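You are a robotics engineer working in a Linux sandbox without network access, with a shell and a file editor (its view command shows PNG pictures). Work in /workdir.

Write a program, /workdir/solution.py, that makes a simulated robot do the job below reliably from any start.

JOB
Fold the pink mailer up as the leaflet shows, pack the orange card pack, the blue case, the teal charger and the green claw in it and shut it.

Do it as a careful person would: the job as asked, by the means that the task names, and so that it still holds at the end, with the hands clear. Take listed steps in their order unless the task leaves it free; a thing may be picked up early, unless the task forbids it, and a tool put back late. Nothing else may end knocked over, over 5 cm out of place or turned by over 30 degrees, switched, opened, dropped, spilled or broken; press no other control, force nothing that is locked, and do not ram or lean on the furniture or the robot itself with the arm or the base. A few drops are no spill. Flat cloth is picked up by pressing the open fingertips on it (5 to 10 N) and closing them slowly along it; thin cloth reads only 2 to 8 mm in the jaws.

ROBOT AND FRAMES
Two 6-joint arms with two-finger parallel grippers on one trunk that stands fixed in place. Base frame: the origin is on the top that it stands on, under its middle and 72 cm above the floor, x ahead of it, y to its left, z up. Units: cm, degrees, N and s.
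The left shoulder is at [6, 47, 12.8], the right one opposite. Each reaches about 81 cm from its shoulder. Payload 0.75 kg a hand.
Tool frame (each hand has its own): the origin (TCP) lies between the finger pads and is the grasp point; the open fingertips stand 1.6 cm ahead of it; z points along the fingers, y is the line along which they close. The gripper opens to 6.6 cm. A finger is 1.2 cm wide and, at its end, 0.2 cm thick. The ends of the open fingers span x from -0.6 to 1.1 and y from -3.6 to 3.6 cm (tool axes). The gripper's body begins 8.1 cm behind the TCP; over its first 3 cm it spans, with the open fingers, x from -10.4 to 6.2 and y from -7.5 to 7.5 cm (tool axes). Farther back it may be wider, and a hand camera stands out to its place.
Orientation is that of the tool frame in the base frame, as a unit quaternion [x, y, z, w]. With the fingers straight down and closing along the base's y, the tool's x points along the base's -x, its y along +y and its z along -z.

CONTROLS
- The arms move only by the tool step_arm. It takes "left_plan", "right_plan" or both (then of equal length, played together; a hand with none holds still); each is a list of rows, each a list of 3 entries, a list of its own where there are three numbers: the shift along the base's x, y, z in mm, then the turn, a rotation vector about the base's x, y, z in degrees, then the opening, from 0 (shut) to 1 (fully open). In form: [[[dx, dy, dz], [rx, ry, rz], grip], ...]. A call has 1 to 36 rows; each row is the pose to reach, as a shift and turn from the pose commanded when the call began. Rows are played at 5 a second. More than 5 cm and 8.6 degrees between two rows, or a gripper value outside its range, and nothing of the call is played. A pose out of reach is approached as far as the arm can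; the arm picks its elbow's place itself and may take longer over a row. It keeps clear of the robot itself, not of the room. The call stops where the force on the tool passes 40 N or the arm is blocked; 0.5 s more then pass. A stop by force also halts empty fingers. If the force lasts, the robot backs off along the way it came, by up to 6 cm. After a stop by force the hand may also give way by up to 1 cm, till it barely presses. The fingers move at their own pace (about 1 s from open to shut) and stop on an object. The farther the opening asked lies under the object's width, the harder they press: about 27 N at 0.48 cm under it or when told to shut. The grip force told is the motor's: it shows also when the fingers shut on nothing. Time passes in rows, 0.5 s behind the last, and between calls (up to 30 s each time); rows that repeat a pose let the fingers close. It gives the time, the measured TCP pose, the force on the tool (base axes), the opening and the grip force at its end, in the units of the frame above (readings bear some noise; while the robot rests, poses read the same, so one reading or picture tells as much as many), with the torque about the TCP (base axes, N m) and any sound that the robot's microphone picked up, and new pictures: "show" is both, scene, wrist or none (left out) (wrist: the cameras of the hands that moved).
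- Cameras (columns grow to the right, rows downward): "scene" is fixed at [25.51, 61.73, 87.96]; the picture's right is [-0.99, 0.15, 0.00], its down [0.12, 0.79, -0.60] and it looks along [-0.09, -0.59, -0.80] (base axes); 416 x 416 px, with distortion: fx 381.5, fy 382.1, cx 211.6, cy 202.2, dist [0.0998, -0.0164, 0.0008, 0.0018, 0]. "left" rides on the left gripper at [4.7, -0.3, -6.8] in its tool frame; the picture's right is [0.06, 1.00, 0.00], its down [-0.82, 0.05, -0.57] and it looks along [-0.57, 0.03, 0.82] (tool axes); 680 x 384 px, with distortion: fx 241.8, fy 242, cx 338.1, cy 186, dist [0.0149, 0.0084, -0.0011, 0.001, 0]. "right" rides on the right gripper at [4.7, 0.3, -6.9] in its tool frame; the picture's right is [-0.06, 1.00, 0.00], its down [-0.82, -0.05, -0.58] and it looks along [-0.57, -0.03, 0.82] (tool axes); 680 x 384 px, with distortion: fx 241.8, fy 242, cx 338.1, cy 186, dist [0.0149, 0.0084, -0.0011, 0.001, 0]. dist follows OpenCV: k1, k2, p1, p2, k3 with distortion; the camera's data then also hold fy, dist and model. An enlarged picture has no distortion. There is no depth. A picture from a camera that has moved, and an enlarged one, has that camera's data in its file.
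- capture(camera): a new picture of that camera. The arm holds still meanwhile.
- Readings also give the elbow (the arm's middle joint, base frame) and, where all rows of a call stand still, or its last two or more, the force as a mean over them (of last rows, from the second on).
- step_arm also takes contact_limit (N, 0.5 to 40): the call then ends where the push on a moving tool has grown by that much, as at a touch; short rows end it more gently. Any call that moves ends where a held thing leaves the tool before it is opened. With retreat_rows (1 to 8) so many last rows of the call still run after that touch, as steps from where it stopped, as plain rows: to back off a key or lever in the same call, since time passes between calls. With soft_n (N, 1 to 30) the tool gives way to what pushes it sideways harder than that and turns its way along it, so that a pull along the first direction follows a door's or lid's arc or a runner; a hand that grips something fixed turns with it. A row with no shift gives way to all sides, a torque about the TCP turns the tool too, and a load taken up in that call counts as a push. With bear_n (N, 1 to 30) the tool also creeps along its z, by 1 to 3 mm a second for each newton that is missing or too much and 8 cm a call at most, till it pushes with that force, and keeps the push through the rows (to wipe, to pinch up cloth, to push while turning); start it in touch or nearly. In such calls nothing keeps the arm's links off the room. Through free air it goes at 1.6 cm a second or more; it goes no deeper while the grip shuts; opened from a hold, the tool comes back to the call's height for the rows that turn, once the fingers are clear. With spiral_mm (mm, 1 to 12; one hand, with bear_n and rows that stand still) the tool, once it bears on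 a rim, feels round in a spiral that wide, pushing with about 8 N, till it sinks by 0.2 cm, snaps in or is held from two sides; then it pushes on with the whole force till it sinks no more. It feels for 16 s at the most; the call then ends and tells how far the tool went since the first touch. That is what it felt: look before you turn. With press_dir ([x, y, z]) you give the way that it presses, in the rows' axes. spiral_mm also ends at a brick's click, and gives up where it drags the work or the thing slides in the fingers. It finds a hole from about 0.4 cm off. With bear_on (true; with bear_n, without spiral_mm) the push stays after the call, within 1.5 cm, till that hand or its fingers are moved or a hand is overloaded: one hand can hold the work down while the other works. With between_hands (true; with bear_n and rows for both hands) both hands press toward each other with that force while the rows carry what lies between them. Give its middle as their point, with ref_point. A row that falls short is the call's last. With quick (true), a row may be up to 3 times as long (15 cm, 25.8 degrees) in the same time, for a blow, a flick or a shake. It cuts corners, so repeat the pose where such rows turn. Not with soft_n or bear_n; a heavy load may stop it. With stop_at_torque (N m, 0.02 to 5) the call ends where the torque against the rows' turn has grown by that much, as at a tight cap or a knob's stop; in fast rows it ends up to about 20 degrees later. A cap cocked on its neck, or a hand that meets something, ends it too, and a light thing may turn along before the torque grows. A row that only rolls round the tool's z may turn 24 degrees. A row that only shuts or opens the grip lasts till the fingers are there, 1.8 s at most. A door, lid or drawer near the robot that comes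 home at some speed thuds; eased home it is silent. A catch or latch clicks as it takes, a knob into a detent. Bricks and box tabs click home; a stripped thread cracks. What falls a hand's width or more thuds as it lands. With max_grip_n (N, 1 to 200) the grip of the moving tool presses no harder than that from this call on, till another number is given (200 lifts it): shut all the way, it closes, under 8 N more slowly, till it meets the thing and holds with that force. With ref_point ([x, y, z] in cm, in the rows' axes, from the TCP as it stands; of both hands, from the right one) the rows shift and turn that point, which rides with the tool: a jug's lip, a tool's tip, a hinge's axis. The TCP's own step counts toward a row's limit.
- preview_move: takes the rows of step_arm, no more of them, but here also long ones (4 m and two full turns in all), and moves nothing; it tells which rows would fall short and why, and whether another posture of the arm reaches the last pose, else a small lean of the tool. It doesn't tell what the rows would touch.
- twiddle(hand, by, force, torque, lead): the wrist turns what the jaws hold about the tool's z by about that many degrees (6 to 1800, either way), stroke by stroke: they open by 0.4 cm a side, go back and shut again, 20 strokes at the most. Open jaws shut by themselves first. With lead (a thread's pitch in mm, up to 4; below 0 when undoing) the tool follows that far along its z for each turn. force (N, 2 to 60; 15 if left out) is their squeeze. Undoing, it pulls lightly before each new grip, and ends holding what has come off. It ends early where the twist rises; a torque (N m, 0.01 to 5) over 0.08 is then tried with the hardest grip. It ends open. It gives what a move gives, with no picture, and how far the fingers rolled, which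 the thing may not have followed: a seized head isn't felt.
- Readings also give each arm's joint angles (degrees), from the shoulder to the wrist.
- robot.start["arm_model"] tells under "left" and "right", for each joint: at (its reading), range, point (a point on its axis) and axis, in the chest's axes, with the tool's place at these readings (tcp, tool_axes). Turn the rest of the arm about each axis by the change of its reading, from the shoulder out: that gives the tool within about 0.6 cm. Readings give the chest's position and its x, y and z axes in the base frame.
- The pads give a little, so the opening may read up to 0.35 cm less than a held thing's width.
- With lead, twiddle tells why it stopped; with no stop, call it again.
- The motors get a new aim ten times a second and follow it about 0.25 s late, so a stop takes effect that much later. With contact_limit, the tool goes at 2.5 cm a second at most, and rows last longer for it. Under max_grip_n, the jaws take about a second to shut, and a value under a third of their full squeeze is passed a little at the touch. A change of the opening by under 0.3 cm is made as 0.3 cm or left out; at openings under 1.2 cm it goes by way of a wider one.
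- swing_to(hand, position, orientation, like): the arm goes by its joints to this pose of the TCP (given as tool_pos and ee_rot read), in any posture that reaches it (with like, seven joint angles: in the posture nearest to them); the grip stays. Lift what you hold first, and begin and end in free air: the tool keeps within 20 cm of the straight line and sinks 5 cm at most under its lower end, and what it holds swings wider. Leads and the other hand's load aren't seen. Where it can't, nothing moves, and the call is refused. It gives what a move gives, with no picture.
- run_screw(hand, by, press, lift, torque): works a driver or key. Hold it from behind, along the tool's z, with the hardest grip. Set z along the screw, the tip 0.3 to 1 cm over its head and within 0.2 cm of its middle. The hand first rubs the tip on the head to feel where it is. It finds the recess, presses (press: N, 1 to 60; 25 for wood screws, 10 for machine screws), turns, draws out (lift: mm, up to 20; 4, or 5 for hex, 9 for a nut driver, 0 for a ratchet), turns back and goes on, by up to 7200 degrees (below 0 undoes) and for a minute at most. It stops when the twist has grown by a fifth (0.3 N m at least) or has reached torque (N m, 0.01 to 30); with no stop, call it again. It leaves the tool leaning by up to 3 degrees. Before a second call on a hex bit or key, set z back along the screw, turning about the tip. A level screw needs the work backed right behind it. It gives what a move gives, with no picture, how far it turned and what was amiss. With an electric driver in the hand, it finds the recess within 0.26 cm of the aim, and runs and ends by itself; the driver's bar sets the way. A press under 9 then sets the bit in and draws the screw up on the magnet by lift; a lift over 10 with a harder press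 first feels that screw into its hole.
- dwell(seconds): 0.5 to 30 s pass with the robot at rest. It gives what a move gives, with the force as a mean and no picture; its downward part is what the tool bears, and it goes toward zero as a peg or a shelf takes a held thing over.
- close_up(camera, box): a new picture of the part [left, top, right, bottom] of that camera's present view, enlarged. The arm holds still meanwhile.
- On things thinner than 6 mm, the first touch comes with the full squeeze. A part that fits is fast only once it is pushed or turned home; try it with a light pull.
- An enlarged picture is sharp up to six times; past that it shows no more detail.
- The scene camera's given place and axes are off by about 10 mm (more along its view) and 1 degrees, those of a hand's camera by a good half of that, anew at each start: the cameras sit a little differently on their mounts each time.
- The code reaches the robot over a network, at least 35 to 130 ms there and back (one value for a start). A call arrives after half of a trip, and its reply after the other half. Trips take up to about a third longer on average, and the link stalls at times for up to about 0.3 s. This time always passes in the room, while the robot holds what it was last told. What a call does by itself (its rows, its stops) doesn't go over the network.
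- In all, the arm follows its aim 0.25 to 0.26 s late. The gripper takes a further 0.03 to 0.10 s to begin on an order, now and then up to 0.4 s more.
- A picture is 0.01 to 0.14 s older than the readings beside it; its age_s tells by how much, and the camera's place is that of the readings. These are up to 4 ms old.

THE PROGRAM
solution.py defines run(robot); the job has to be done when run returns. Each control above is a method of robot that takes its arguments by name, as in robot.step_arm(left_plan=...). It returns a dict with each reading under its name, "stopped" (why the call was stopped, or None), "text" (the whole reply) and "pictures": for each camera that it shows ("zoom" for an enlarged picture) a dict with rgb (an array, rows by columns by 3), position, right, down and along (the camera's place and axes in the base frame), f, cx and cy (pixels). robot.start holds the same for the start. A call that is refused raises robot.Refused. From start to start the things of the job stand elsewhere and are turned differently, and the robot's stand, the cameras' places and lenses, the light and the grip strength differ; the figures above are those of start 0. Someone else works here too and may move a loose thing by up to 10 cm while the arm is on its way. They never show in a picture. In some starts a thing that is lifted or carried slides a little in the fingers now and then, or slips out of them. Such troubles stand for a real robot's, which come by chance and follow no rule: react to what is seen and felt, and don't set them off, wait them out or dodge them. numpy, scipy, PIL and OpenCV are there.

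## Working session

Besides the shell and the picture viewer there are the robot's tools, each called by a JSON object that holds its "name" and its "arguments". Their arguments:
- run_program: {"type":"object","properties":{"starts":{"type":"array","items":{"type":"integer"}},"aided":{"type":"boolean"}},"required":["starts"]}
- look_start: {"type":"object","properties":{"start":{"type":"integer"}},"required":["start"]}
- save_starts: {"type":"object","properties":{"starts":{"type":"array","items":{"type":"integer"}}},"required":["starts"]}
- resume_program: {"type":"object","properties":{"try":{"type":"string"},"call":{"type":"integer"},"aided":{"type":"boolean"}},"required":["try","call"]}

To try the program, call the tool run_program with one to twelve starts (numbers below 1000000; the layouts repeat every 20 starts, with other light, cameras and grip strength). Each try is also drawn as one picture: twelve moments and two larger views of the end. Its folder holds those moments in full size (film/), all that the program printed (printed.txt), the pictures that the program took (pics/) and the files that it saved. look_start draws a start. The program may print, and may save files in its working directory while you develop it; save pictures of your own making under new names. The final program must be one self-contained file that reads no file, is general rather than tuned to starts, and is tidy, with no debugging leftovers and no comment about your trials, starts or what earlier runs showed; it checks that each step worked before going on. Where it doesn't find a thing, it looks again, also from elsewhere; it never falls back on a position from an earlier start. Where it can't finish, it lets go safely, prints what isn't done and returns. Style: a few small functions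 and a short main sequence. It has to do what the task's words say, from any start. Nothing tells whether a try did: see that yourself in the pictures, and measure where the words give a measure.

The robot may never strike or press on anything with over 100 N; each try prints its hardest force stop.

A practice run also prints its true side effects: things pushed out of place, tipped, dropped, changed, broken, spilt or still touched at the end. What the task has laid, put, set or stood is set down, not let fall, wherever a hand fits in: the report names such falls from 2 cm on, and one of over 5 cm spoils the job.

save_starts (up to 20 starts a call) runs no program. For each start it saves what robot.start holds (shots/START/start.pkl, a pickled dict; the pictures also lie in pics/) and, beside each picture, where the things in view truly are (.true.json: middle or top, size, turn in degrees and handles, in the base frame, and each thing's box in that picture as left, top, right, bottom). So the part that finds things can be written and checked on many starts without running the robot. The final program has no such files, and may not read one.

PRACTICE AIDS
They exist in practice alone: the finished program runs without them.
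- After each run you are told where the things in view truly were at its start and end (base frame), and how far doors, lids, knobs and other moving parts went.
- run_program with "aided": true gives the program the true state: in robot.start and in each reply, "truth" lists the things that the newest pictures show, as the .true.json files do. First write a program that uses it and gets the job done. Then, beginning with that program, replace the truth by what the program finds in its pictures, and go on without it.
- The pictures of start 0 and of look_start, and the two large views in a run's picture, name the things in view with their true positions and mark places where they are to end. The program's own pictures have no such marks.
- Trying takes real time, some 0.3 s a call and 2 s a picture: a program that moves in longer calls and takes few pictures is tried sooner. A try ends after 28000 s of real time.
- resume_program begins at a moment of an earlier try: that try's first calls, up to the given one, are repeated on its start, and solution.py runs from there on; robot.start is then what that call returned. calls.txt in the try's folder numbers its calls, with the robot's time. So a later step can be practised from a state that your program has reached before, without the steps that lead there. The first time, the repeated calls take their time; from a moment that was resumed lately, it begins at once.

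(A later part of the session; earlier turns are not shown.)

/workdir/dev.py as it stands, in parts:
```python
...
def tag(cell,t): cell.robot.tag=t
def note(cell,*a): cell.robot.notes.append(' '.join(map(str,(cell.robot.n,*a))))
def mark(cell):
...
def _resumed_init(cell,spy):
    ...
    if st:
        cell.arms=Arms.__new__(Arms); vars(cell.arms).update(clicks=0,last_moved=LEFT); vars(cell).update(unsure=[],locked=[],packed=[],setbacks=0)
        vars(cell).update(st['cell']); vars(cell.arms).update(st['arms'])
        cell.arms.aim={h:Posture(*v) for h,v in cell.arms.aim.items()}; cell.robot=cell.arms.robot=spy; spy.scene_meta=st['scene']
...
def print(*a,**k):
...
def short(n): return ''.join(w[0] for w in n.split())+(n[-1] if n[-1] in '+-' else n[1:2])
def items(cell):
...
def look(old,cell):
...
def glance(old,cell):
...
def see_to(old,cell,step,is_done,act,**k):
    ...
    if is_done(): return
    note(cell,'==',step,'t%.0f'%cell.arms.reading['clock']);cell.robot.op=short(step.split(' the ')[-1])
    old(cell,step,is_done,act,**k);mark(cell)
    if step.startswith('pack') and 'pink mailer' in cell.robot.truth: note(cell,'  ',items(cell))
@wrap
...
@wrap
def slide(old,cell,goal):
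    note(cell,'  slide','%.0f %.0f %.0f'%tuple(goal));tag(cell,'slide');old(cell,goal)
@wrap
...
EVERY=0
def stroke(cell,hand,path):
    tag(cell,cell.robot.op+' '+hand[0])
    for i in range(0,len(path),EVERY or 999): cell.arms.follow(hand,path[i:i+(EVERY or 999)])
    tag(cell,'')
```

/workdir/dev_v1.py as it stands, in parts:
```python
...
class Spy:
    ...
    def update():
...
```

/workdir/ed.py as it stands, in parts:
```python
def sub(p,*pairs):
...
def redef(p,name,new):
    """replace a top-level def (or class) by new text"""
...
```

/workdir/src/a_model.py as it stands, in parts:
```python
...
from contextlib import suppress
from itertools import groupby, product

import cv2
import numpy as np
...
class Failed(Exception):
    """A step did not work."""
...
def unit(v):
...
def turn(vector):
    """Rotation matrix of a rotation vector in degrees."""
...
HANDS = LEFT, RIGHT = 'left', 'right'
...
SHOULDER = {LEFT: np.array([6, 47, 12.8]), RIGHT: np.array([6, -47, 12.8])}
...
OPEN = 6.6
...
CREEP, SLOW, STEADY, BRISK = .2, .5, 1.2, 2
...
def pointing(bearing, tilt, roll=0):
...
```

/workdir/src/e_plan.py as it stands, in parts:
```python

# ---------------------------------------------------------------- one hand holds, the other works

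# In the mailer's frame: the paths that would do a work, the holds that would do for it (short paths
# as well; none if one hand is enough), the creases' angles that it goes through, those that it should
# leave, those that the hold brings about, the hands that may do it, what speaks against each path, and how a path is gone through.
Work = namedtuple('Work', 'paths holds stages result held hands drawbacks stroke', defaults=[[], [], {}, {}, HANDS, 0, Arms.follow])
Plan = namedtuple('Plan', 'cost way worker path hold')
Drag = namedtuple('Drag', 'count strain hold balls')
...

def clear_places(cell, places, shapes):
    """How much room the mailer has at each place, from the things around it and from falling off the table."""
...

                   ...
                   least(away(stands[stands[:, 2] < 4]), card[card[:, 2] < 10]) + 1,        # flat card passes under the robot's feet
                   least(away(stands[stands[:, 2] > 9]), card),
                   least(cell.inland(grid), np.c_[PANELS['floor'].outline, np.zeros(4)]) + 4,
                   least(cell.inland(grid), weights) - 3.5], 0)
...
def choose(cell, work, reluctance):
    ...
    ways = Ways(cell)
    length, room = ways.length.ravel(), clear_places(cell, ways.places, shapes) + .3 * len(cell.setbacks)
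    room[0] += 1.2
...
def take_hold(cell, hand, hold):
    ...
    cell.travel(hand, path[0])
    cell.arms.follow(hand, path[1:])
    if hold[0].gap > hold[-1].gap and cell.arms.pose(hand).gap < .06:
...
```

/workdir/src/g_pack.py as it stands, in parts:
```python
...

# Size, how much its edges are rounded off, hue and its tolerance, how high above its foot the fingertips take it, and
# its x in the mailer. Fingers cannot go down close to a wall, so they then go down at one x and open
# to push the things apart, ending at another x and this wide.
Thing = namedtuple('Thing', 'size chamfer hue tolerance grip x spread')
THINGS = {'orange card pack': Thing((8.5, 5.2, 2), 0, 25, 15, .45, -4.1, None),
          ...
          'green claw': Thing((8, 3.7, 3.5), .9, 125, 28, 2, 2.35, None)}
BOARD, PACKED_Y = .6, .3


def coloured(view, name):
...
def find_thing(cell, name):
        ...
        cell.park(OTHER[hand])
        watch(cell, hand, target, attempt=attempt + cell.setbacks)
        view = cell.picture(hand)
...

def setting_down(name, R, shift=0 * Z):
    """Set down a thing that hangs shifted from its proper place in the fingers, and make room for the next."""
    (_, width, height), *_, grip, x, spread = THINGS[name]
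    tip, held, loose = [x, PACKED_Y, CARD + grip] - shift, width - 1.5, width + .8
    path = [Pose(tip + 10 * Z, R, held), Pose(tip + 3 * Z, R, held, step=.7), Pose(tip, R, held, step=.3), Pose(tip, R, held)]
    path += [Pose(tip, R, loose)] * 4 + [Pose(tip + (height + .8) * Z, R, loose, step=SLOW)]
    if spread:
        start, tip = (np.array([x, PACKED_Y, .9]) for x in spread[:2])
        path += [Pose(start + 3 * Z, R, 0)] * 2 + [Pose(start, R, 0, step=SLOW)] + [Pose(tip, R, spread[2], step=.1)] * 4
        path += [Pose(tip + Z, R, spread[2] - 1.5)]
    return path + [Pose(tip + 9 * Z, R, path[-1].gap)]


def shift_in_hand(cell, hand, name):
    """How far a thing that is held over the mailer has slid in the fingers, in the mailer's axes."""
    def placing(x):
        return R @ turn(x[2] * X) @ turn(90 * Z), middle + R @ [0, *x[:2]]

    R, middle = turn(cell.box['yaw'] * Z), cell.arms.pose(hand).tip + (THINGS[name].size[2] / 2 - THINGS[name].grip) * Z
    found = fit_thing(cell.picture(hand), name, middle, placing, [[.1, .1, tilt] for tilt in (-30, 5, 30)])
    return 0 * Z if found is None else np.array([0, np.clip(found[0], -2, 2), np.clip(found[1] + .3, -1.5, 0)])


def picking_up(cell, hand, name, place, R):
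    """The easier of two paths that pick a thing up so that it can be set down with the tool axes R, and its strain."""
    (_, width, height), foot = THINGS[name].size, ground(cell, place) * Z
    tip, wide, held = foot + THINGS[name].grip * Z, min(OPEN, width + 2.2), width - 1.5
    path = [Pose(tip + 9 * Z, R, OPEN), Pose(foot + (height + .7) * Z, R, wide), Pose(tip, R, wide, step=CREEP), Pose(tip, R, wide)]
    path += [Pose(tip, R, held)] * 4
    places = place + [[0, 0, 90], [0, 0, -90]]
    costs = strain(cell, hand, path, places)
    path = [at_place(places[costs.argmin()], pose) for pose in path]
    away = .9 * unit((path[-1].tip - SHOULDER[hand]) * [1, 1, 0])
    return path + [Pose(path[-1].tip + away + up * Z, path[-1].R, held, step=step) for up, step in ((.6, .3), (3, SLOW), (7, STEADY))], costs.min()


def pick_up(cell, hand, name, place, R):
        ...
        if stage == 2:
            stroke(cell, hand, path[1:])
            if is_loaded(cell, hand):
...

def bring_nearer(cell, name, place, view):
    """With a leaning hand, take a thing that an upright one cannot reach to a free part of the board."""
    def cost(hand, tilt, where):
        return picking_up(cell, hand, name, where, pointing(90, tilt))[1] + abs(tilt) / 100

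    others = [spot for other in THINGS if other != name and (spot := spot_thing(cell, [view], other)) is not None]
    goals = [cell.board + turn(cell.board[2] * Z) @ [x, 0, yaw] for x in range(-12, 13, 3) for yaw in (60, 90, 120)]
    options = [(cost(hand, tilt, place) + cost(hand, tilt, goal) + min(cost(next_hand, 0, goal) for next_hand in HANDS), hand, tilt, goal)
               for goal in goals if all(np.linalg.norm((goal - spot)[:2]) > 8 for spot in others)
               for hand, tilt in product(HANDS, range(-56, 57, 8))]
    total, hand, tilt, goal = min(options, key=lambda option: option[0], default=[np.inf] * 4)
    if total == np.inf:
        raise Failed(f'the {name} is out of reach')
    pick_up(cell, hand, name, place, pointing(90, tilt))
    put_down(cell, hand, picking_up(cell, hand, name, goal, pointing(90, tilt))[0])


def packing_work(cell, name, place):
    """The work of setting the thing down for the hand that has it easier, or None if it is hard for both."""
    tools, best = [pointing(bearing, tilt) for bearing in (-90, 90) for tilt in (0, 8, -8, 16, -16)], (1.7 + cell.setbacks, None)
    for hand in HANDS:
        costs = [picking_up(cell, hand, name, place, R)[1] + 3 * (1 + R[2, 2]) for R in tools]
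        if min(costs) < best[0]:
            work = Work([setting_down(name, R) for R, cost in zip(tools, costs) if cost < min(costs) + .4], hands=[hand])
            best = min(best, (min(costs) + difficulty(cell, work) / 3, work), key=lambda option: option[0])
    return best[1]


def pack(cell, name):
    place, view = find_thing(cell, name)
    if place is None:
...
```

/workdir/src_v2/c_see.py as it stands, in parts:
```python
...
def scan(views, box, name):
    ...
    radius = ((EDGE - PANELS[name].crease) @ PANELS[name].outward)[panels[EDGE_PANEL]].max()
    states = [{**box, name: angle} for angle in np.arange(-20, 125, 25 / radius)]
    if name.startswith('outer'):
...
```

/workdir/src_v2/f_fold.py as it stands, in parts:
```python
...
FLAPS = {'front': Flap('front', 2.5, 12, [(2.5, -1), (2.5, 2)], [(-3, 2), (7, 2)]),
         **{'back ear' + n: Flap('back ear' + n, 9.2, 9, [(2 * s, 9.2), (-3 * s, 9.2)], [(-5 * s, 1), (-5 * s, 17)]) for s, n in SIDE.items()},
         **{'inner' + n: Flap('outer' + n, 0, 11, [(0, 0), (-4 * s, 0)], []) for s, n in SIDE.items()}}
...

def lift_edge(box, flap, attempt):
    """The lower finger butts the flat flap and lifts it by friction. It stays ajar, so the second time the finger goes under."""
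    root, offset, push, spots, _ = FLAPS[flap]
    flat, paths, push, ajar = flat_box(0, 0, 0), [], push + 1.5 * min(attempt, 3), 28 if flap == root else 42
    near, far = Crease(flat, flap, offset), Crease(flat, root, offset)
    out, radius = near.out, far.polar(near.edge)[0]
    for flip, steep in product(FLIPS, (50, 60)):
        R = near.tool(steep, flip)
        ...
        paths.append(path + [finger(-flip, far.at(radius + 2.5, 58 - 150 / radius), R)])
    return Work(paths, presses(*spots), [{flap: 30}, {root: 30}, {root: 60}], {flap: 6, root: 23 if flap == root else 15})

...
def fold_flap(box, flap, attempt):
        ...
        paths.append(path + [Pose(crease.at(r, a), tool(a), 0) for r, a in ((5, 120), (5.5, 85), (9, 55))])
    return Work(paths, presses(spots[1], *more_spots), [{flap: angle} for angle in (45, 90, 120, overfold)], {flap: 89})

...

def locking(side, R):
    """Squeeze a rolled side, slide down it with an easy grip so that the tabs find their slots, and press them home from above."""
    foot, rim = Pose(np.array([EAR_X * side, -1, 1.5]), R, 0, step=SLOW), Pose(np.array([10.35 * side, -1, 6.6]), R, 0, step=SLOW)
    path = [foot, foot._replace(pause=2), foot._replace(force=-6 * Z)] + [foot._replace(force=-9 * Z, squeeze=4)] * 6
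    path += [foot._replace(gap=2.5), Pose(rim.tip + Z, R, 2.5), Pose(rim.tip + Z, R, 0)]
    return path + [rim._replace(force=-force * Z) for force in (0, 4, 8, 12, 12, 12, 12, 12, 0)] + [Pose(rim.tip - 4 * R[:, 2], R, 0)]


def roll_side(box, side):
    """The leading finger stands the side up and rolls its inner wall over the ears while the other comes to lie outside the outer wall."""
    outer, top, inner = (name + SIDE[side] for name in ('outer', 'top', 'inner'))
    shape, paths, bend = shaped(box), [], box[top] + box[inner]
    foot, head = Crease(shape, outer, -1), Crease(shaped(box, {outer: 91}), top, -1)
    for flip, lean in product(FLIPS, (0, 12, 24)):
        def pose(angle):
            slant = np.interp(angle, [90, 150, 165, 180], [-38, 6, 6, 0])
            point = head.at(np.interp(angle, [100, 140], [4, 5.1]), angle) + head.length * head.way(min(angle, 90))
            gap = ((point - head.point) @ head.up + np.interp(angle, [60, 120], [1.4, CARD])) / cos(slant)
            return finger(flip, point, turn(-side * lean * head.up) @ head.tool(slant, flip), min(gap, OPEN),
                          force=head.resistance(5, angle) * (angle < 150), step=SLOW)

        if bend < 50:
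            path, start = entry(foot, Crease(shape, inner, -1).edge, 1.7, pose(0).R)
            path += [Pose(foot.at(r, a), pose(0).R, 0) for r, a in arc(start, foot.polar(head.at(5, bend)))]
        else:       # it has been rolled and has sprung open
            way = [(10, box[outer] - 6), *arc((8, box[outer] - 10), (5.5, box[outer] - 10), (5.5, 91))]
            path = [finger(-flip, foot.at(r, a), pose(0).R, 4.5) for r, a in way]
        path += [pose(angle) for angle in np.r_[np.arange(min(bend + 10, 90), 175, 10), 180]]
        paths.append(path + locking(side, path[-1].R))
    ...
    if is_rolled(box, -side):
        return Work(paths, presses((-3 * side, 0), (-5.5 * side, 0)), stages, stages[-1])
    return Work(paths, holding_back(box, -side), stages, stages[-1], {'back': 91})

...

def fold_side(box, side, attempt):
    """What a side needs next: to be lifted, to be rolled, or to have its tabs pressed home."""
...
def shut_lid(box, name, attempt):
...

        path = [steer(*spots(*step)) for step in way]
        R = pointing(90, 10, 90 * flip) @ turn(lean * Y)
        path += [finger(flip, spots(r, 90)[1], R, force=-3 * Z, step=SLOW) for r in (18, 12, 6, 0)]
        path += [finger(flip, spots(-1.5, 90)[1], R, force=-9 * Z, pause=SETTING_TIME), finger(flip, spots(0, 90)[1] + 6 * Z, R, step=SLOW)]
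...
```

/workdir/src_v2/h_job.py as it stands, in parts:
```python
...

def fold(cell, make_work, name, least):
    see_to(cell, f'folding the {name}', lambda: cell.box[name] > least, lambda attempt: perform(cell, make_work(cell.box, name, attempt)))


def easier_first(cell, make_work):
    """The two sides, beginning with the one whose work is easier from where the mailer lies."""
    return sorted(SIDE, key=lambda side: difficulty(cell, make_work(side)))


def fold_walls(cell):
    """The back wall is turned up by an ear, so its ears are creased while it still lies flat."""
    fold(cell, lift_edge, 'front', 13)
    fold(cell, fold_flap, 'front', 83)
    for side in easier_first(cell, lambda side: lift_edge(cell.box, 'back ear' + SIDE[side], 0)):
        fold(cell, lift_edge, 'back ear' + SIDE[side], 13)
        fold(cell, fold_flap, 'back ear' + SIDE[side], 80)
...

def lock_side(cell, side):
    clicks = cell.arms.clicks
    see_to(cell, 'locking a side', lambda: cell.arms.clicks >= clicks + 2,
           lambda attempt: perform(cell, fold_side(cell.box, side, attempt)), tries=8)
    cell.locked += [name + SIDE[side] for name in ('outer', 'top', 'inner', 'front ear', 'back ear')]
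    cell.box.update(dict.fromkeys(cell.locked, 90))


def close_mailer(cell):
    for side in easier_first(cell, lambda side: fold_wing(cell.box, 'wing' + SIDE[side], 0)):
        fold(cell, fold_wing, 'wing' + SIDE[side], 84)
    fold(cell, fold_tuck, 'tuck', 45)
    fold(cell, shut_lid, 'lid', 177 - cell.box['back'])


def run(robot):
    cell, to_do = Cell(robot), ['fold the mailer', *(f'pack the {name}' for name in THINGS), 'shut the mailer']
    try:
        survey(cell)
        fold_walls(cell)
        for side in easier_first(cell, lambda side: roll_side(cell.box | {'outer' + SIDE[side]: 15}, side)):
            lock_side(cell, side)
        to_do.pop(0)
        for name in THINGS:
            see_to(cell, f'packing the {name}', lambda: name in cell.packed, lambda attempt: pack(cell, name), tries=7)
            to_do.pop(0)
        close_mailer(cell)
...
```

```bash
cd /workdir; python3 - <<'E'
from ed import *
f='src/f_fold.py'
sub(f,("""    flat, paths, push, ajar = flat_box(0, 0, 0), [], push + 1.5 * min(attempt, 3), 28 if flap == root else 42
""","""    flat, paths, push, ajar = flat_box(0, 0, 0), [], push + 1.5 * min(attempt, 3), 26 if flap == root else 30 + 3 * attempt
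"""),
("product(FLIPS, (50, 60))","product(FLIPS, (42, 49, 56))"),
("    return Work(paths, presses(*spots), [{flap: 30}, {root: 30}, {root: 60}], {flap: 6, root: 23 if flap == root else 15})",
 "    return Work(paths, presses(*spots, brace=3.5 * out), [{flap: 30}, {root: 30}, {root: 60}], {flap: 6, root: 23 if flap == root else 15},\n                drawbacks=[0, .05, .5] * 2)        # a steep finger tends to slip off"),
("Flap('back ear' + n, 9.2, 9,","Flap('back ear' + n, 9.2, 10,"),
("    return Work(paths, presses(spots[1], *more_spots), [{flap: angle} for angle in (45, 90, 120, overfold)], {flap: 89})",
 "    splayed = {'front ear' + n: -18 for n in SIDE.values() if flap == 'front'}\n    return Work(paths, presses(spots[1], *more_spots), [{flap: angle} for angle in (45, 90, 120, overfold)], {flap: 89} | splayed)"),
("""            slant = np.interp(angle, [90, 150, 165, 180], [-38, 6, 6, 0])
            point = head.at(np.interp(angle, [100, 140], [4, 5.1]), angle) + head.length * head.way(min(angle, 90))
""","""            slant, radius = np.interp(angle, [90, 150, 165, 180], [-38, 6, 6, 0]), np.interp(angle, [100, 150, 180], [2.2, 4.8, 4.3])
            point = head.at(radius, angle) + head.length * head.way(min(angle, 90))
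"""),
("force=head.resistance(5, angle) * (angle < 150), step=SLOW)","force=head.resistance(radius + 1, angle) * (angle < 150), step=SLOW)"),
("foot.polar(head.at(5, bend)))]","foot.polar(head.at(3, bend)))]"),
("""    \"\"\"The leading finger stands the side up and rolls its inner wall over the ears while the other comes to lie outside the outer wall.\"\"\"""",
 """    \"\"\"The leading finger stands the side up and rolls its inner wall over the ears while the other comes to lie outside the outer wall.
    It begins close to the wall's top, so that the outer of the two creases there gives way first.\"\"\""""),
("presses((-3 * side, 0), (-5.5 * side, 0)), stages, stages[-1])","presses((-3 * side, 0), (-5.5 * side, 0)), stages, stages[-1], stroke=roll_and_lock)"),
("stages, stages[-1], {'back': 91})","stages, stages[-1], {'back': 91}, stroke=roll_and_lock)"),
("        path = [steer(*spots(*step)) for step in way]\n","        path = [steer(*spots(*step)) for step in way if rise > 20]\n"),
("spots(r, 90)[1], R, force=-3 * Z, step=SLOW) for r in (18, 12, 6, 0)]","spots(min(r, rise), 90)[1], R, force=-3 * Z, step=SLOW) for r in (18, 12, 6, 0)]"))
redef(f,'locking','''
def locking(side, R):
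    """The poses in which a rolled side is squeezed, pressed from above and left."""
    foot, rim = (Pose(np.array([x * side, -1, z]), R, 0, step=SLOW) for x, z in ((EAR_X, 1.9), (10.25, 6.6)))
    return [foot, rim, Pose(rim.tip - 4 * R[:, 2], R, 0)]


def roll_and_lock(arms, hand, path):
    """After the roll, squeeze the side flat, bear down on it till its tabs click into their slots, and press them home."""
    def here(force=0, **how):
        return [foot._replace(tip=np.r_[foot.tip[:2], arms.pose(hand).tip[2]], force=force * Z, **how)] * 5

    (*roll, foot, rim, away), clicks = path, arms.clicks + 2
    arms.follow(hand, roll)
    for squeeze in 200, 200, 10, 200:
        arms.follow(hand, here(2, squeeze=squeeze))
        if arms.pose(hand).gap > 2.3:
            raise Failed('the inner wall has caught on something')
        push = 11
        for ease in squeeze, squeeze, squeeze, 8, 5:
            if arms.clicks < clicks and arms.pose(hand).gap < 1.1 and arms.pose(hand).tip[2] > 1:
                arms.follow(hand, here(-push, squeeze=ease))
                push += min(5, 31 - np.linalg.norm(arms.reading[hand + '_wrist_force']))
        arms.follow(hand, here()[:1] + here(gap=2.4) + [foot._replace(gap=2.4)])
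        if arms.clicks >= clicks:
            break
    arms.follow(hand, [Pose(rim.tip + Z, rim.R, gap) for gap in (2.4, 0)] + [rim._replace(force=-f * Z) for f in (0, 4, 8, *[12] * 5, 0)] + [away])
''')
redef(f,'fold_side','''
def lock_again(side):
    """For a side that is rolled, but whose tabs are not home."""
    paths = [locking(side, pointing(90, tilt, roll)) for tilt, roll in product((12, 24, 36), (0, 180))]
    return Work([[Pose(path[0].tip - away * path[0].R[:, 2], path[0].R, 4) for away in (9, 0)] + path for path in paths],
                result={'outer' + SIDE[side]: 90}, stroke=roll_and_lock)
''')
c='src/c_see.py'
sub(c,("np.arange(-20, 125, 25 / radius)","np.arange(-100 if 'front ear' in name else -20, 125, 25 / radius)"))
e='src/e_plan.py'
sub(e,("def clear_places(cell, places, shapes):","def clear_places(cell, places, shapes, spared=POLE[1:]):"),
("least(away(stands[stands[:, 2] > 9]), card),","least(away(stands[stands[:, 2] > 9]), card),\n                   least(away(spared), card[card[:, 2] > 7]) + 1,"),
("clear_places(cell, ways.places, shapes) +","clear_places(cell, ways.places, shapes, work.spared) +"),
("""# In the mailer's frame: the paths that would do a work, the holds that would do for it (short paths
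# as well; none if one hand is enough), the creases' angles that it goes through, those that it should
# leave, those that the hold brings about, the hands that may do it, what speaks against each path, and how a path is gone through.
Work = namedtuple('Work', 'paths holds stages result held hands drawbacks stroke', defaults=[[], [], {}, {}, HANDS, 0, Arms.follow])
""","""class Work(NamedTuple):
    paths: list                         # any one of them does the work; like the holds, they are in the mailer's frame
    holds: list = []                    # short paths, one of which the other hand takes first
    stages: list = []                   # the creases' angles on the way
    result: dict = {}                   # those that the work should leave
    held: dict = {}                     # those that the hold brings about
    hands: tuple = HANDS
    drawbacks: list = 0                 # added to the cost of each path
    spared: np.ndarray = POLE[1:]       # balls in the base frame that the lid has to keep off
    stroke: Callable = Arms.follow


"""),("# ---------------------------------------------------------------- one hand holds, the other works\n\nclass","# ---------------------------------------------------------------- one hand holds, the other works\n\nclass"))
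sub('src/a_model.py',("from itertools import groupby, product\n","from itertools import groupby, product\nfrom typing import Callable, NamedTuple\n"))
g='src/g_pack.py'
sub(g,("""# Size, how much its edges are rounded off, hue and its tolerance, how high above its foot the fingertips take it, and
# its x in the mailer. Fingers cannot go down close to a wall, so they then go down at one x and open
# to push the things apart, ending at another x and this wide.
""","""# Size, how much its edges are rounded off, hue and its tolerance, how high above its foot the fingertips take it, and
# its x in the mailer. Fingers cannot go down close to a wall, so to make room for the next thing they go down
# between the things at one x and push them apart, ending at another x and this wide.
"""),("attempt=attempt + cell.setbacks)","attempt=attempt + len(cell.setbacks))"),
("            stroke(cell, hand, path[1:])","            cell.arms.follow(hand, path[1:])"))
redef(g,'setting_down','''
def setting_down(name, R, shift=0 * Z):
    """The poses over and at a thing's place in the mailer, if it hangs shifted from its proper place in the fingers."""
    thing = THINGS[name]
    return [Pose([thing.x, PACKED_Y, CARD + thing.grip + height] - shift, R, thing.size[1] - 1.5) for height in (10, 3, 0)]


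def lower(arms, hand, pose):
    """Feel the way down to a pose. Gives the height above it at which something is in the way, or 0."""
    for height in 3.6, 2.7, 1.8, .9, 0:
        arms.follow(hand, [pose._replace(tip=pose.tip + height * Z, step=.7 if height > 3 else .3)])
        if (reached := arms.pose(hand).tip[2] - pose.tip[2]) > height + .55:
            return reached
    return 0


def making_room(start, end, width):
    def stroke(arms, hand, path):
        arms.follow(hand, [path[-1]._replace(gap=0)] if lower(arms, hand, path[0]) > 1 else path[1:])

    return Work([[Pose(np.array([x, PACKED_Y, z]), R, gap, step=.1 if z < 1 else STEADY)
                  for x, z, gap in [(start, 10, 0), (start, .9, 0), *[(end, .9, width)] * 4, (end, 1.9, width - 1.5), (end, 10, width - 1.5)]]
                 for R in PACKING_TOOLS], stroke=stroke)
''')
sub(g,("BOARD, PACKED_Y = .6, .3\n","BOARD, PACKED_Y = .6, .3\nPACKING_TOOLS = [pointing(bearing, tilt) for bearing in (-90, 90) for tilt in (0, 8, -8, 16, -16)]\n"))
redef(g,'picking_up','''
def picking_up(cell, hand, name, place, R):
    """The easier of two paths that pick a thing up so that it can be set down with the tool axes R, and its strain."""
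    (_, width, height), grip = THINGS[name].size, THINGS[name].grip + .6 * (1 + R[2, 2])
    tip, wide, held = (ground(cell, place) + grip) * Z, min(OPEN, width + 2.2), width - 1.5
    path = [Pose(tip - 9 * R[:, 2], R, OPEN), Pose(tip + (height + .7 - grip) * R[:, 2] / R[2, 2], R, wide), Pose(tip, R, wide, step=CREEP)]
    path += [Pose(tip, R, wide)] + [Pose(tip, R, held)] * 4
    places = place + [[0, 0, 90], [0, 0, -90]]
    costs = strain(cell, hand, path, places)
    path = [at_place(places[costs.argmin()], pose) for pose in path]
    away = .9 * unit((path[-1].tip - SHOULDER[hand]) * [1, 1, 0]) * (distance(swept(path), BASES[hand]).min() < 9)
    return path + [Pose(path[-1].tip + away + up * Z, path[-1].R, held, step=step) for up, step in ((.6, .3), (3, SLOW), (7, STEADY))], costs.min()
''')
redef(g,'bring_nearer','''
def bring_nearer(cell, name, place, view):
    """With a leaning hand, take a thing that an upright one cannot reach to a free part of the board."""
    def cost(hand, tilt, where):
        path, effort = picking_up(cell, hand, name, where, pointing(90, tilt))
        return effort + abs(tilt) / 100 + 3 * (distance(swept(path), card).min() < 1)

    card = box_balls(cell.box)
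    others = [spot for other in THINGS if other != name and (spot := spot_thing(cell, [view], other)) is not None]
    goals = [cell.board + turn(cell.board[2] * Z) @ [x, 0, yaw] for x in range(-12, 13, 3) for yaw in (60, 90, 120)]
    options = [(cost(hand, tilt, place) + cost(hand, tilt, goal) + min(cost(next_hand, 0, goal) for next_hand in HANDS), hand, tilt, goal)
               for goal in goals if all(np.linalg.norm((goal - spot)[:2]) > 8 for spot in others)
               for hand, tilt in product(HANDS, range(-40, 57, 8)) if cost(hand, tilt, place) < np.inf]
    total, hand, tilt, goal = min(options, key=lambda option: option[0], default=[np.inf] * 4)
    if total == np.inf:
        raise Failed(f'the {name} is out of reach')
    pick_up(cell, hand, name, place, pointing(90, tilt))
    put_down(cell, hand, picking_up(cell, hand, name, goal, pointing(90, tilt))[0])
''')
redef(g,'packing_work','''
def packing_work(cell, name, place):
    """The work of setting the thing down for the hand that has it easier, or None if it is hard for both."""
    best = 1.7 + len(cell.setbacks), None
    for hand in HANDS:
        picks = [(*picking_up(cell, hand, name, place, R), R) for R in PACKING_TOOLS]
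        costs = [effort + 3 * (1 + R[2, 2]) for _, effort, R in picks]
        if min(costs) < best[0]:
            picks = [pick for pick, cost in zip(picks, costs) if cost < min(costs) + .4]
            work = Work([setting_down(name, R) for *_, R in picks], hands=[hand], spared=np.vstack([swept(path)[2] for path, *_ in picks]))
            best = min(best, (min(costs) + difficulty(cell, work) / 3, work), key=lambda option: option[0])
    return best[1]
''')
redef(g,'pack','''
def carry(cell, name, place, work):
    """Take a thing to its place in the mailer. It may come to lie on another, as long as the lid will still shut."""
    plan, (_, width, height) = arrange(cell, work), THINGS[name].size
    hand, R = plan.worker, plan.path[0].R
    picked = pick_up(cell, hand, name, place, R)
    try:
        cell.travel(hand, on_box(cell, plan.path)[0], load=True)
        glance(cell)
        shift = shift_in_hand(cell, hand, name)
        for x in THINGS[name].x, 0, 4, -4:
            over, _, down = on_box(cell, setting_down(name, R, shift + (THINGS[name].x - x) * X))
            cell.arms.follow(hand, [over])
            if (above := lower(cell.arms, hand, down)) + height < 5.9:
                break
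            cell.arms.follow(hand, [over])
        else:
            raise Failed(f'the {name} does not go down in the mailer')
    except Failed:
        if is_loaded(cell, hand):
            put_down(cell, hand, picked)
        raise
    cell.arms.follow(hand, [Pose(down.tip + (above + up) * Z, down.R, gap, step=SLOW)
                            for up, gap in [(0, down.gap), *[(0, width + .8)] * 4, (height + .8, width + .8)]] + [over._replace(gap=width + .8)])
    return hand


def pack(cell, name):
    place, view = find_thing(cell, name)
    if place is not None and packing_work(cell, name, place) is None:
        bring_nearer(cell, name, place, view)
        place, view = find_thing(cell, name)
    if place is not None and (work := packing_work(cell, name, place)):
        view = cell.picture(carry(cell, name, place, work))
    if lies_inside(cell, view, name):
        cell.packed.append(name)
    look(cell)
''')
h='src/h_job.py'
redef(h,'see_to','''
def see_to(cell, step, is_done, act, tries=6):
    """Act until the step is seen to be done; after a mishap, let go and look first."""
    before, cell.setbacks = cell.setbacks, []
    while not is_done() and len(cell.setbacks) < tries:
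        try:
            act()
        except Failed as failure:
            print(f'{step}: {failure}')
            cell.arms.back_off()
            look(cell)
        cell.setbacks.append(place_of(cell.box))
    cell.setbacks = before
    if not is_done():
        raise Failed(f'{step} did not work')
''')
redef(h,'fold','''
def fold(cell, make_work, name, least):
    see_to(cell, f'folding the {name}', lambda: cell.box[name] > least, lambda: perform(cell, make_work(cell.box, name, len(cell.setbacks))))


def lift(cell, flap):
    see_to(cell, f'lifting the {flap}', lambda: Crease(cell.box, flap).edge[2] > 1.55 or cell.box[FLAPS[flap].root] > 45,
           lambda: perform(cell, lift_edge(flap, len(cell.setbacks))))
''')
sub(f,("def lift_edge(box, flap, attempt):","def lift_edge(flap, attempt):"))
sub(h,("    fold(cell, lift_edge, 'front', 13)","    lift(cell, 'front')"),("lift_edge(cell.box, 'back ear' + SIDE[side], 0)","lift_edge('back ear' + SIDE[side], 0)"),
("        fold(cell, lift_edge, 'back ear' + SIDE[side], 13)","        lift(cell, 'back ear' + SIDE[side])"),
("""            see_to(cell, f'packing the {name}', lambda: name in cell.packed, lambda attempt: pack(cell, name), tries=7)
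""","""            pack_and_make_room(cell, name)
"""))
redef(h,'lock_side','''
def lock_side(cell, side):
    """Each of its two tabs clicks as it goes home."""
    def act():
        lift(cell, 'inner' + SIDE[side])
        perform(cell, lock_again(side) if is_rolled(cell.box, side) else roll_side(cell.box, side))

    clicks = cell.arms.clicks + 2
    try:
        see_to(cell, 'locking a side', lambda: cell.arms.clicks >= clicks, act)
    except Failed:
        if not is_rolled(cell.box, side):
            raise
        print('A side stays rolled, but its tabs were not heard to click.')
    cell.locked += [name + SIDE[side] for name in ('outer', 'top', 'inner', 'front ear', 'back ear')]
    cell.box.update(dict.fromkeys(cell.locked, 90))


def pack_and_make_room(cell, name):
    see_to(cell, f'packing the {name}', lambda: name in cell.packed, lambda: pack(cell, name), tries=8)
    if THINGS[name].spread:
        done = []
        see_to(cell, 'making room', lambda: done, lambda: done.append(perform(cell, making_room(*THINGS[name].spread))))
''')
sub('dev.py',("packed=[],setbacks=0)\n        vars(cell).update(st['cell']);","packed=[])\n        vars(cell).update(st['cell'],setbacks=[]);"),
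("""def slide(old,cell,goal):
    note(cell,'  slide','%.0f %.0f %.0f'%tuple(goal));tag(cell,'slide');old(cell,goal)""","""def slide(old,cell,way):
    note(cell,'  slide','%.0f %.0f %.0f'%tuple(way[-1]));op=cell.robot.op;cell.robot.op='slide'
    try: old(cell,way)
    finally: cell.robot.op=op"""),
("""EVERY=0
def stroke(cell,hand,path):
    tag(cell,cell.robot.op+' '+hand[0])
    for i in range(0,len(path),EVERY or 999): cell.arms.follow(hand,path[i:i+(EVERY or 999)])
    tag(cell,'')""","""_travel,_move=Cell.travel,Arms.move
def _tagged(cell,hand,*a,**k):
    tag(cell,'');_travel(cell,hand,*a,**k);tag(cell,cell.robot.op+' '+hand[0])
def _fine(arms,paths,**k):
    n=globals().get('EVERY',{}).get(arms.robot.tag[:-2],999) if len(paths)==1 else 999
    for i in range(0,len([*paths.values()][0]),n): _move(arms,{h:p[i:i+n] for h,p in paths.items()},**k)
Cell.travel,Arms.move=_tagged,_fine"""),
("cell.robot.op=short(step.split(' the ')[-1])\n    old(cell,step,is_done,act,**k);mark(cell)\n    if step.startswith('pack')","op=cell.robot.op;cell.robot.op=short(step.split(' the ')[-1])\n    old(cell,step,is_done,act,**k);mark(cell);cell.robot.op=op\n    if step.startswith(('pack','mak'))"))
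E
time ./fk.sh 0 1 2 19
```

```text
0 (19 -2 53) fr:[25 -6 53]~-0.7r0.1 fr:r0.2 be+:l0.1 be+:[25 -10 33]l0.0 be-:[23 -12 33]r0.1 be-:<no place on the table >[25 -12 -47]l0.0 ba:[25 -8 -47]l0.0 fe+:r0.4 fe-:[25 -6 -127]l0.0 laso: i-:[21 -6 -127]l0.0l0.1<roll_and_lock:1352 < p> | 224 calls 609 s, cpu 38
roll_and_lock:1352 < perform:1156 < act:1759 < see_to:1718 < see_to:1907 KeyError('left_wrist_force')
roll_and_lock:1352 < perform:1156 < act:1759 < see_to:1718 < see_to:1907 KeyError('left_wrist_force')
roll_and_lock:1352 < perform:1156 < act:1759 < see_to:1718 < see_to:1907 KeyError('left_wrist_force')
1 (22 -15 46) fr:r0.2 fr:r0.3 be+:l0.2 be+:[22 -21 66]l0.0 be-:[22 -21 16]r0.1 be-:r0.0 ba:[14 -11 -114]r0.3 fe-:[12 -11 -130]l0.1 fe+:[28 -15 -243]<neither hand can slide>[32 -13 -233]<neither hand can slide>[28 -15 -253]<neither hand can slide>[32 -13 -233]<neither hand can slide>[30 -15 -253]<neither hand can slide>[32 -13 -233]<neither hand can slide><fold the mailer, pack > | 206 calls 499 s, cpu 28
2 (19 -8 117) fr:[21 -10 147]~-2.1l0.1 fr:l0.2 be-:r0.1 be-:[21 -8 147]r0.0 be+:[23 0 197]r0.1 be+:r0.0 ba:[21 -4 227]r0.0 fe-:[21 -8 237]l0.0 fe+:[25 -16 107]l0.0 laso: i-:[17 -12 237]l0.0l0.3<roll_and_lock:1352 < p> | 216 calls 622 s, cpu 33
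19 (13 -28 59) fr:[17 -20 139][17 -20 139][15 -17 132][13 -18 127][15 -17 130]l0.1 fr:[13 -19 110]l0.2 be+:[23 -25 50]l0.0 be+:[19 -9 150]r0.1 be-:[19 -11 150]r0.2 be-:[23 -13 150]r0.0 ba:<no place on the table ><no place on the table ><no place on the table >[39 -3 230]r0.9 fe+:r0.3 fe-:[21 -13 130]r0.0 laso: i-:[11 -25 260]l0.5[25 -17 220]l0.5<roll_and_lock:1352 < p> | 304 calls 891 s, cpu 48
real	1m26.243s
user	2m27.463s
sys	0m0.908s
```

```bash
cd /workdir; ls; wc -l src/*.py; cat fk.sh; cat fake.py
```

```text
an1.pkl
an1.py
an2.pkl
an2.py
an3.py
an4.py
an5.py
an6.py
an7.py
an8.py
blind.py
build.py
cl.sh
ctl.py
dev.py
dev_v1.py
e0.py
e1.py
e10.py
e2.py
e3.py
e4.py
e5.py
e6.py
e7.py
e8.py
e9.py
ed.py
ev.sh
fake.py
fk.sh
fr.py
go.sh
kin.py
kin0.py
lib.py
lib0.py
log.pkl
marks.pkl
mont.py
no.py
pics
pl.py
rect.py
runs
see.py
sh.py
shots
show.py
sim
simlib.py
simrun.py
solution.py
src
src_v1
src_v2
st.py
start0
steps.py
t1.py
t10.py
t11.py
t12.py
t13.py
t2.py
t3.py
t4.py
t5.py
t6.py
t7.py
t8.py
t9.py
v
  262 src/a_model.py
  171 src/b_arms.py
  252 src/c_see.py
  175 src/d_cell.py
  299 src/e_plan.py
  289 src/f_fold.py
  260 src/g_pack.py
   95 src/h_job.py
 1803 total
#!/bin/bash
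export OMP_NUM_THREADS=1 OPENBLAS_NUM_THREADS=1
printf '%s\n' "$@" | xargs -P2 -n1 python3 /workdir/fake.py 2>&1 | grep -v ^Stopped | sort -n
"""python3 fake.py starts: the whole program on a robot that just goes where it is told"""
exec(open('/workdir/lib.py').read());exec(open('/workdir/blind.py').read())
import os
SIM=False;STATE=''
def FAKE(cell,path):
    n=[n for n in THINGS if n not in cell.packed][0];cell.robot.truth[n].update(centre=list(path[3].tip),yaw=bearing_of(path[3].R[:,1])+90*(n[0]!='t'))
class Fake:
    class Refused(Exception): pass
    def __init__(s,start):
        s.start=pickle.load(open(f'/workdir/shots/{start%20}/start.pkl','rb'))
        s.start['truth']=[t for c in('scene','left','right') for t in json.load(open(f'/workdir/shots/{start%20}/pics/000_{c}.true.json'))['things']]
        s.cmd={h:(np.array(s.start[h+'_tool_pos']),Rotation.from_quat(s.start[h+'_ee_rot']).as_matrix()) for h in HANDS};s.grip={h:1 for h in HANDS};s.t=0
    def reply(s,heard=None):
        r=dict(stopped=None,clock=s.t,text='',heard=heard)
        for h in HANDS: r.update({h+'_tool_pos':s.cmd[h][0],h+'_ee_rot':Rotation.from_matrix(s.cmd[h][1]).as_quat(),h+'_finger_gap':max(.3,s.grip[h]*OPEN),h+'_grasp_force':20*(s.grip[h]<.7),h+'_joint angles':[0]*7})
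        return r
    def step_arm(s,**kw):
        for h in HANDS:
            if h+'_plan' in kw: p,r,s.grip[h]=kw[h+'_plan'][-1];s.cmd[h]=s.cmd[h][0]+np.array(p)/10,turn(r)@s.cmd[h][1];n=len(kw[h+'_plan'])
        s.t+=.6+.2*n;return s.reply('click, click' if kw.get('max_grip_n')==4 else None)
    def swing_to(s,hand,position,orientation,like): s.cmd[hand]=np.array(position),Rotation.from_quat(orientation).as_matrix();return s.reply()
if __name__=='__main__':
  for st in sys.argv[1:]:
    os.makedirs(f'/workdir/sim/f{st}',exist_ok=True);os.chdir(f'/workdir/sim/f{st}');t=time.time();r=Fake(int(st));run(r);o=''
    for l in SPY.notes:
        w=l.split()[1:]
        if w[0]=='==': o+=' '+short(' '.join(w[1:-1]).split(' the ')[-1])+':'
        if w[0]=='slide': o+='[%s]'%' '.join(w[1:])
        if w[0]=='way' and float(w[2])<.5: o+='~'+w[2]
        if w[0]=='put': o+='{%s}'%' '.join(w[1:])
        if w[0]=='plan': o+=w[2]+w[1][:3]
        if w[0]=='!!': o+='<'+' '.join(w[1:]).split(': ')[-1][:22]+'>'
        if w[0]=='survey': o+='(%s)'%' '.join(w[1:4])
    _print(st,o,'| %d calls %.0f s, cpu %.0f'%(SPY.n,r.t,time.time()-t),flush=True)
```

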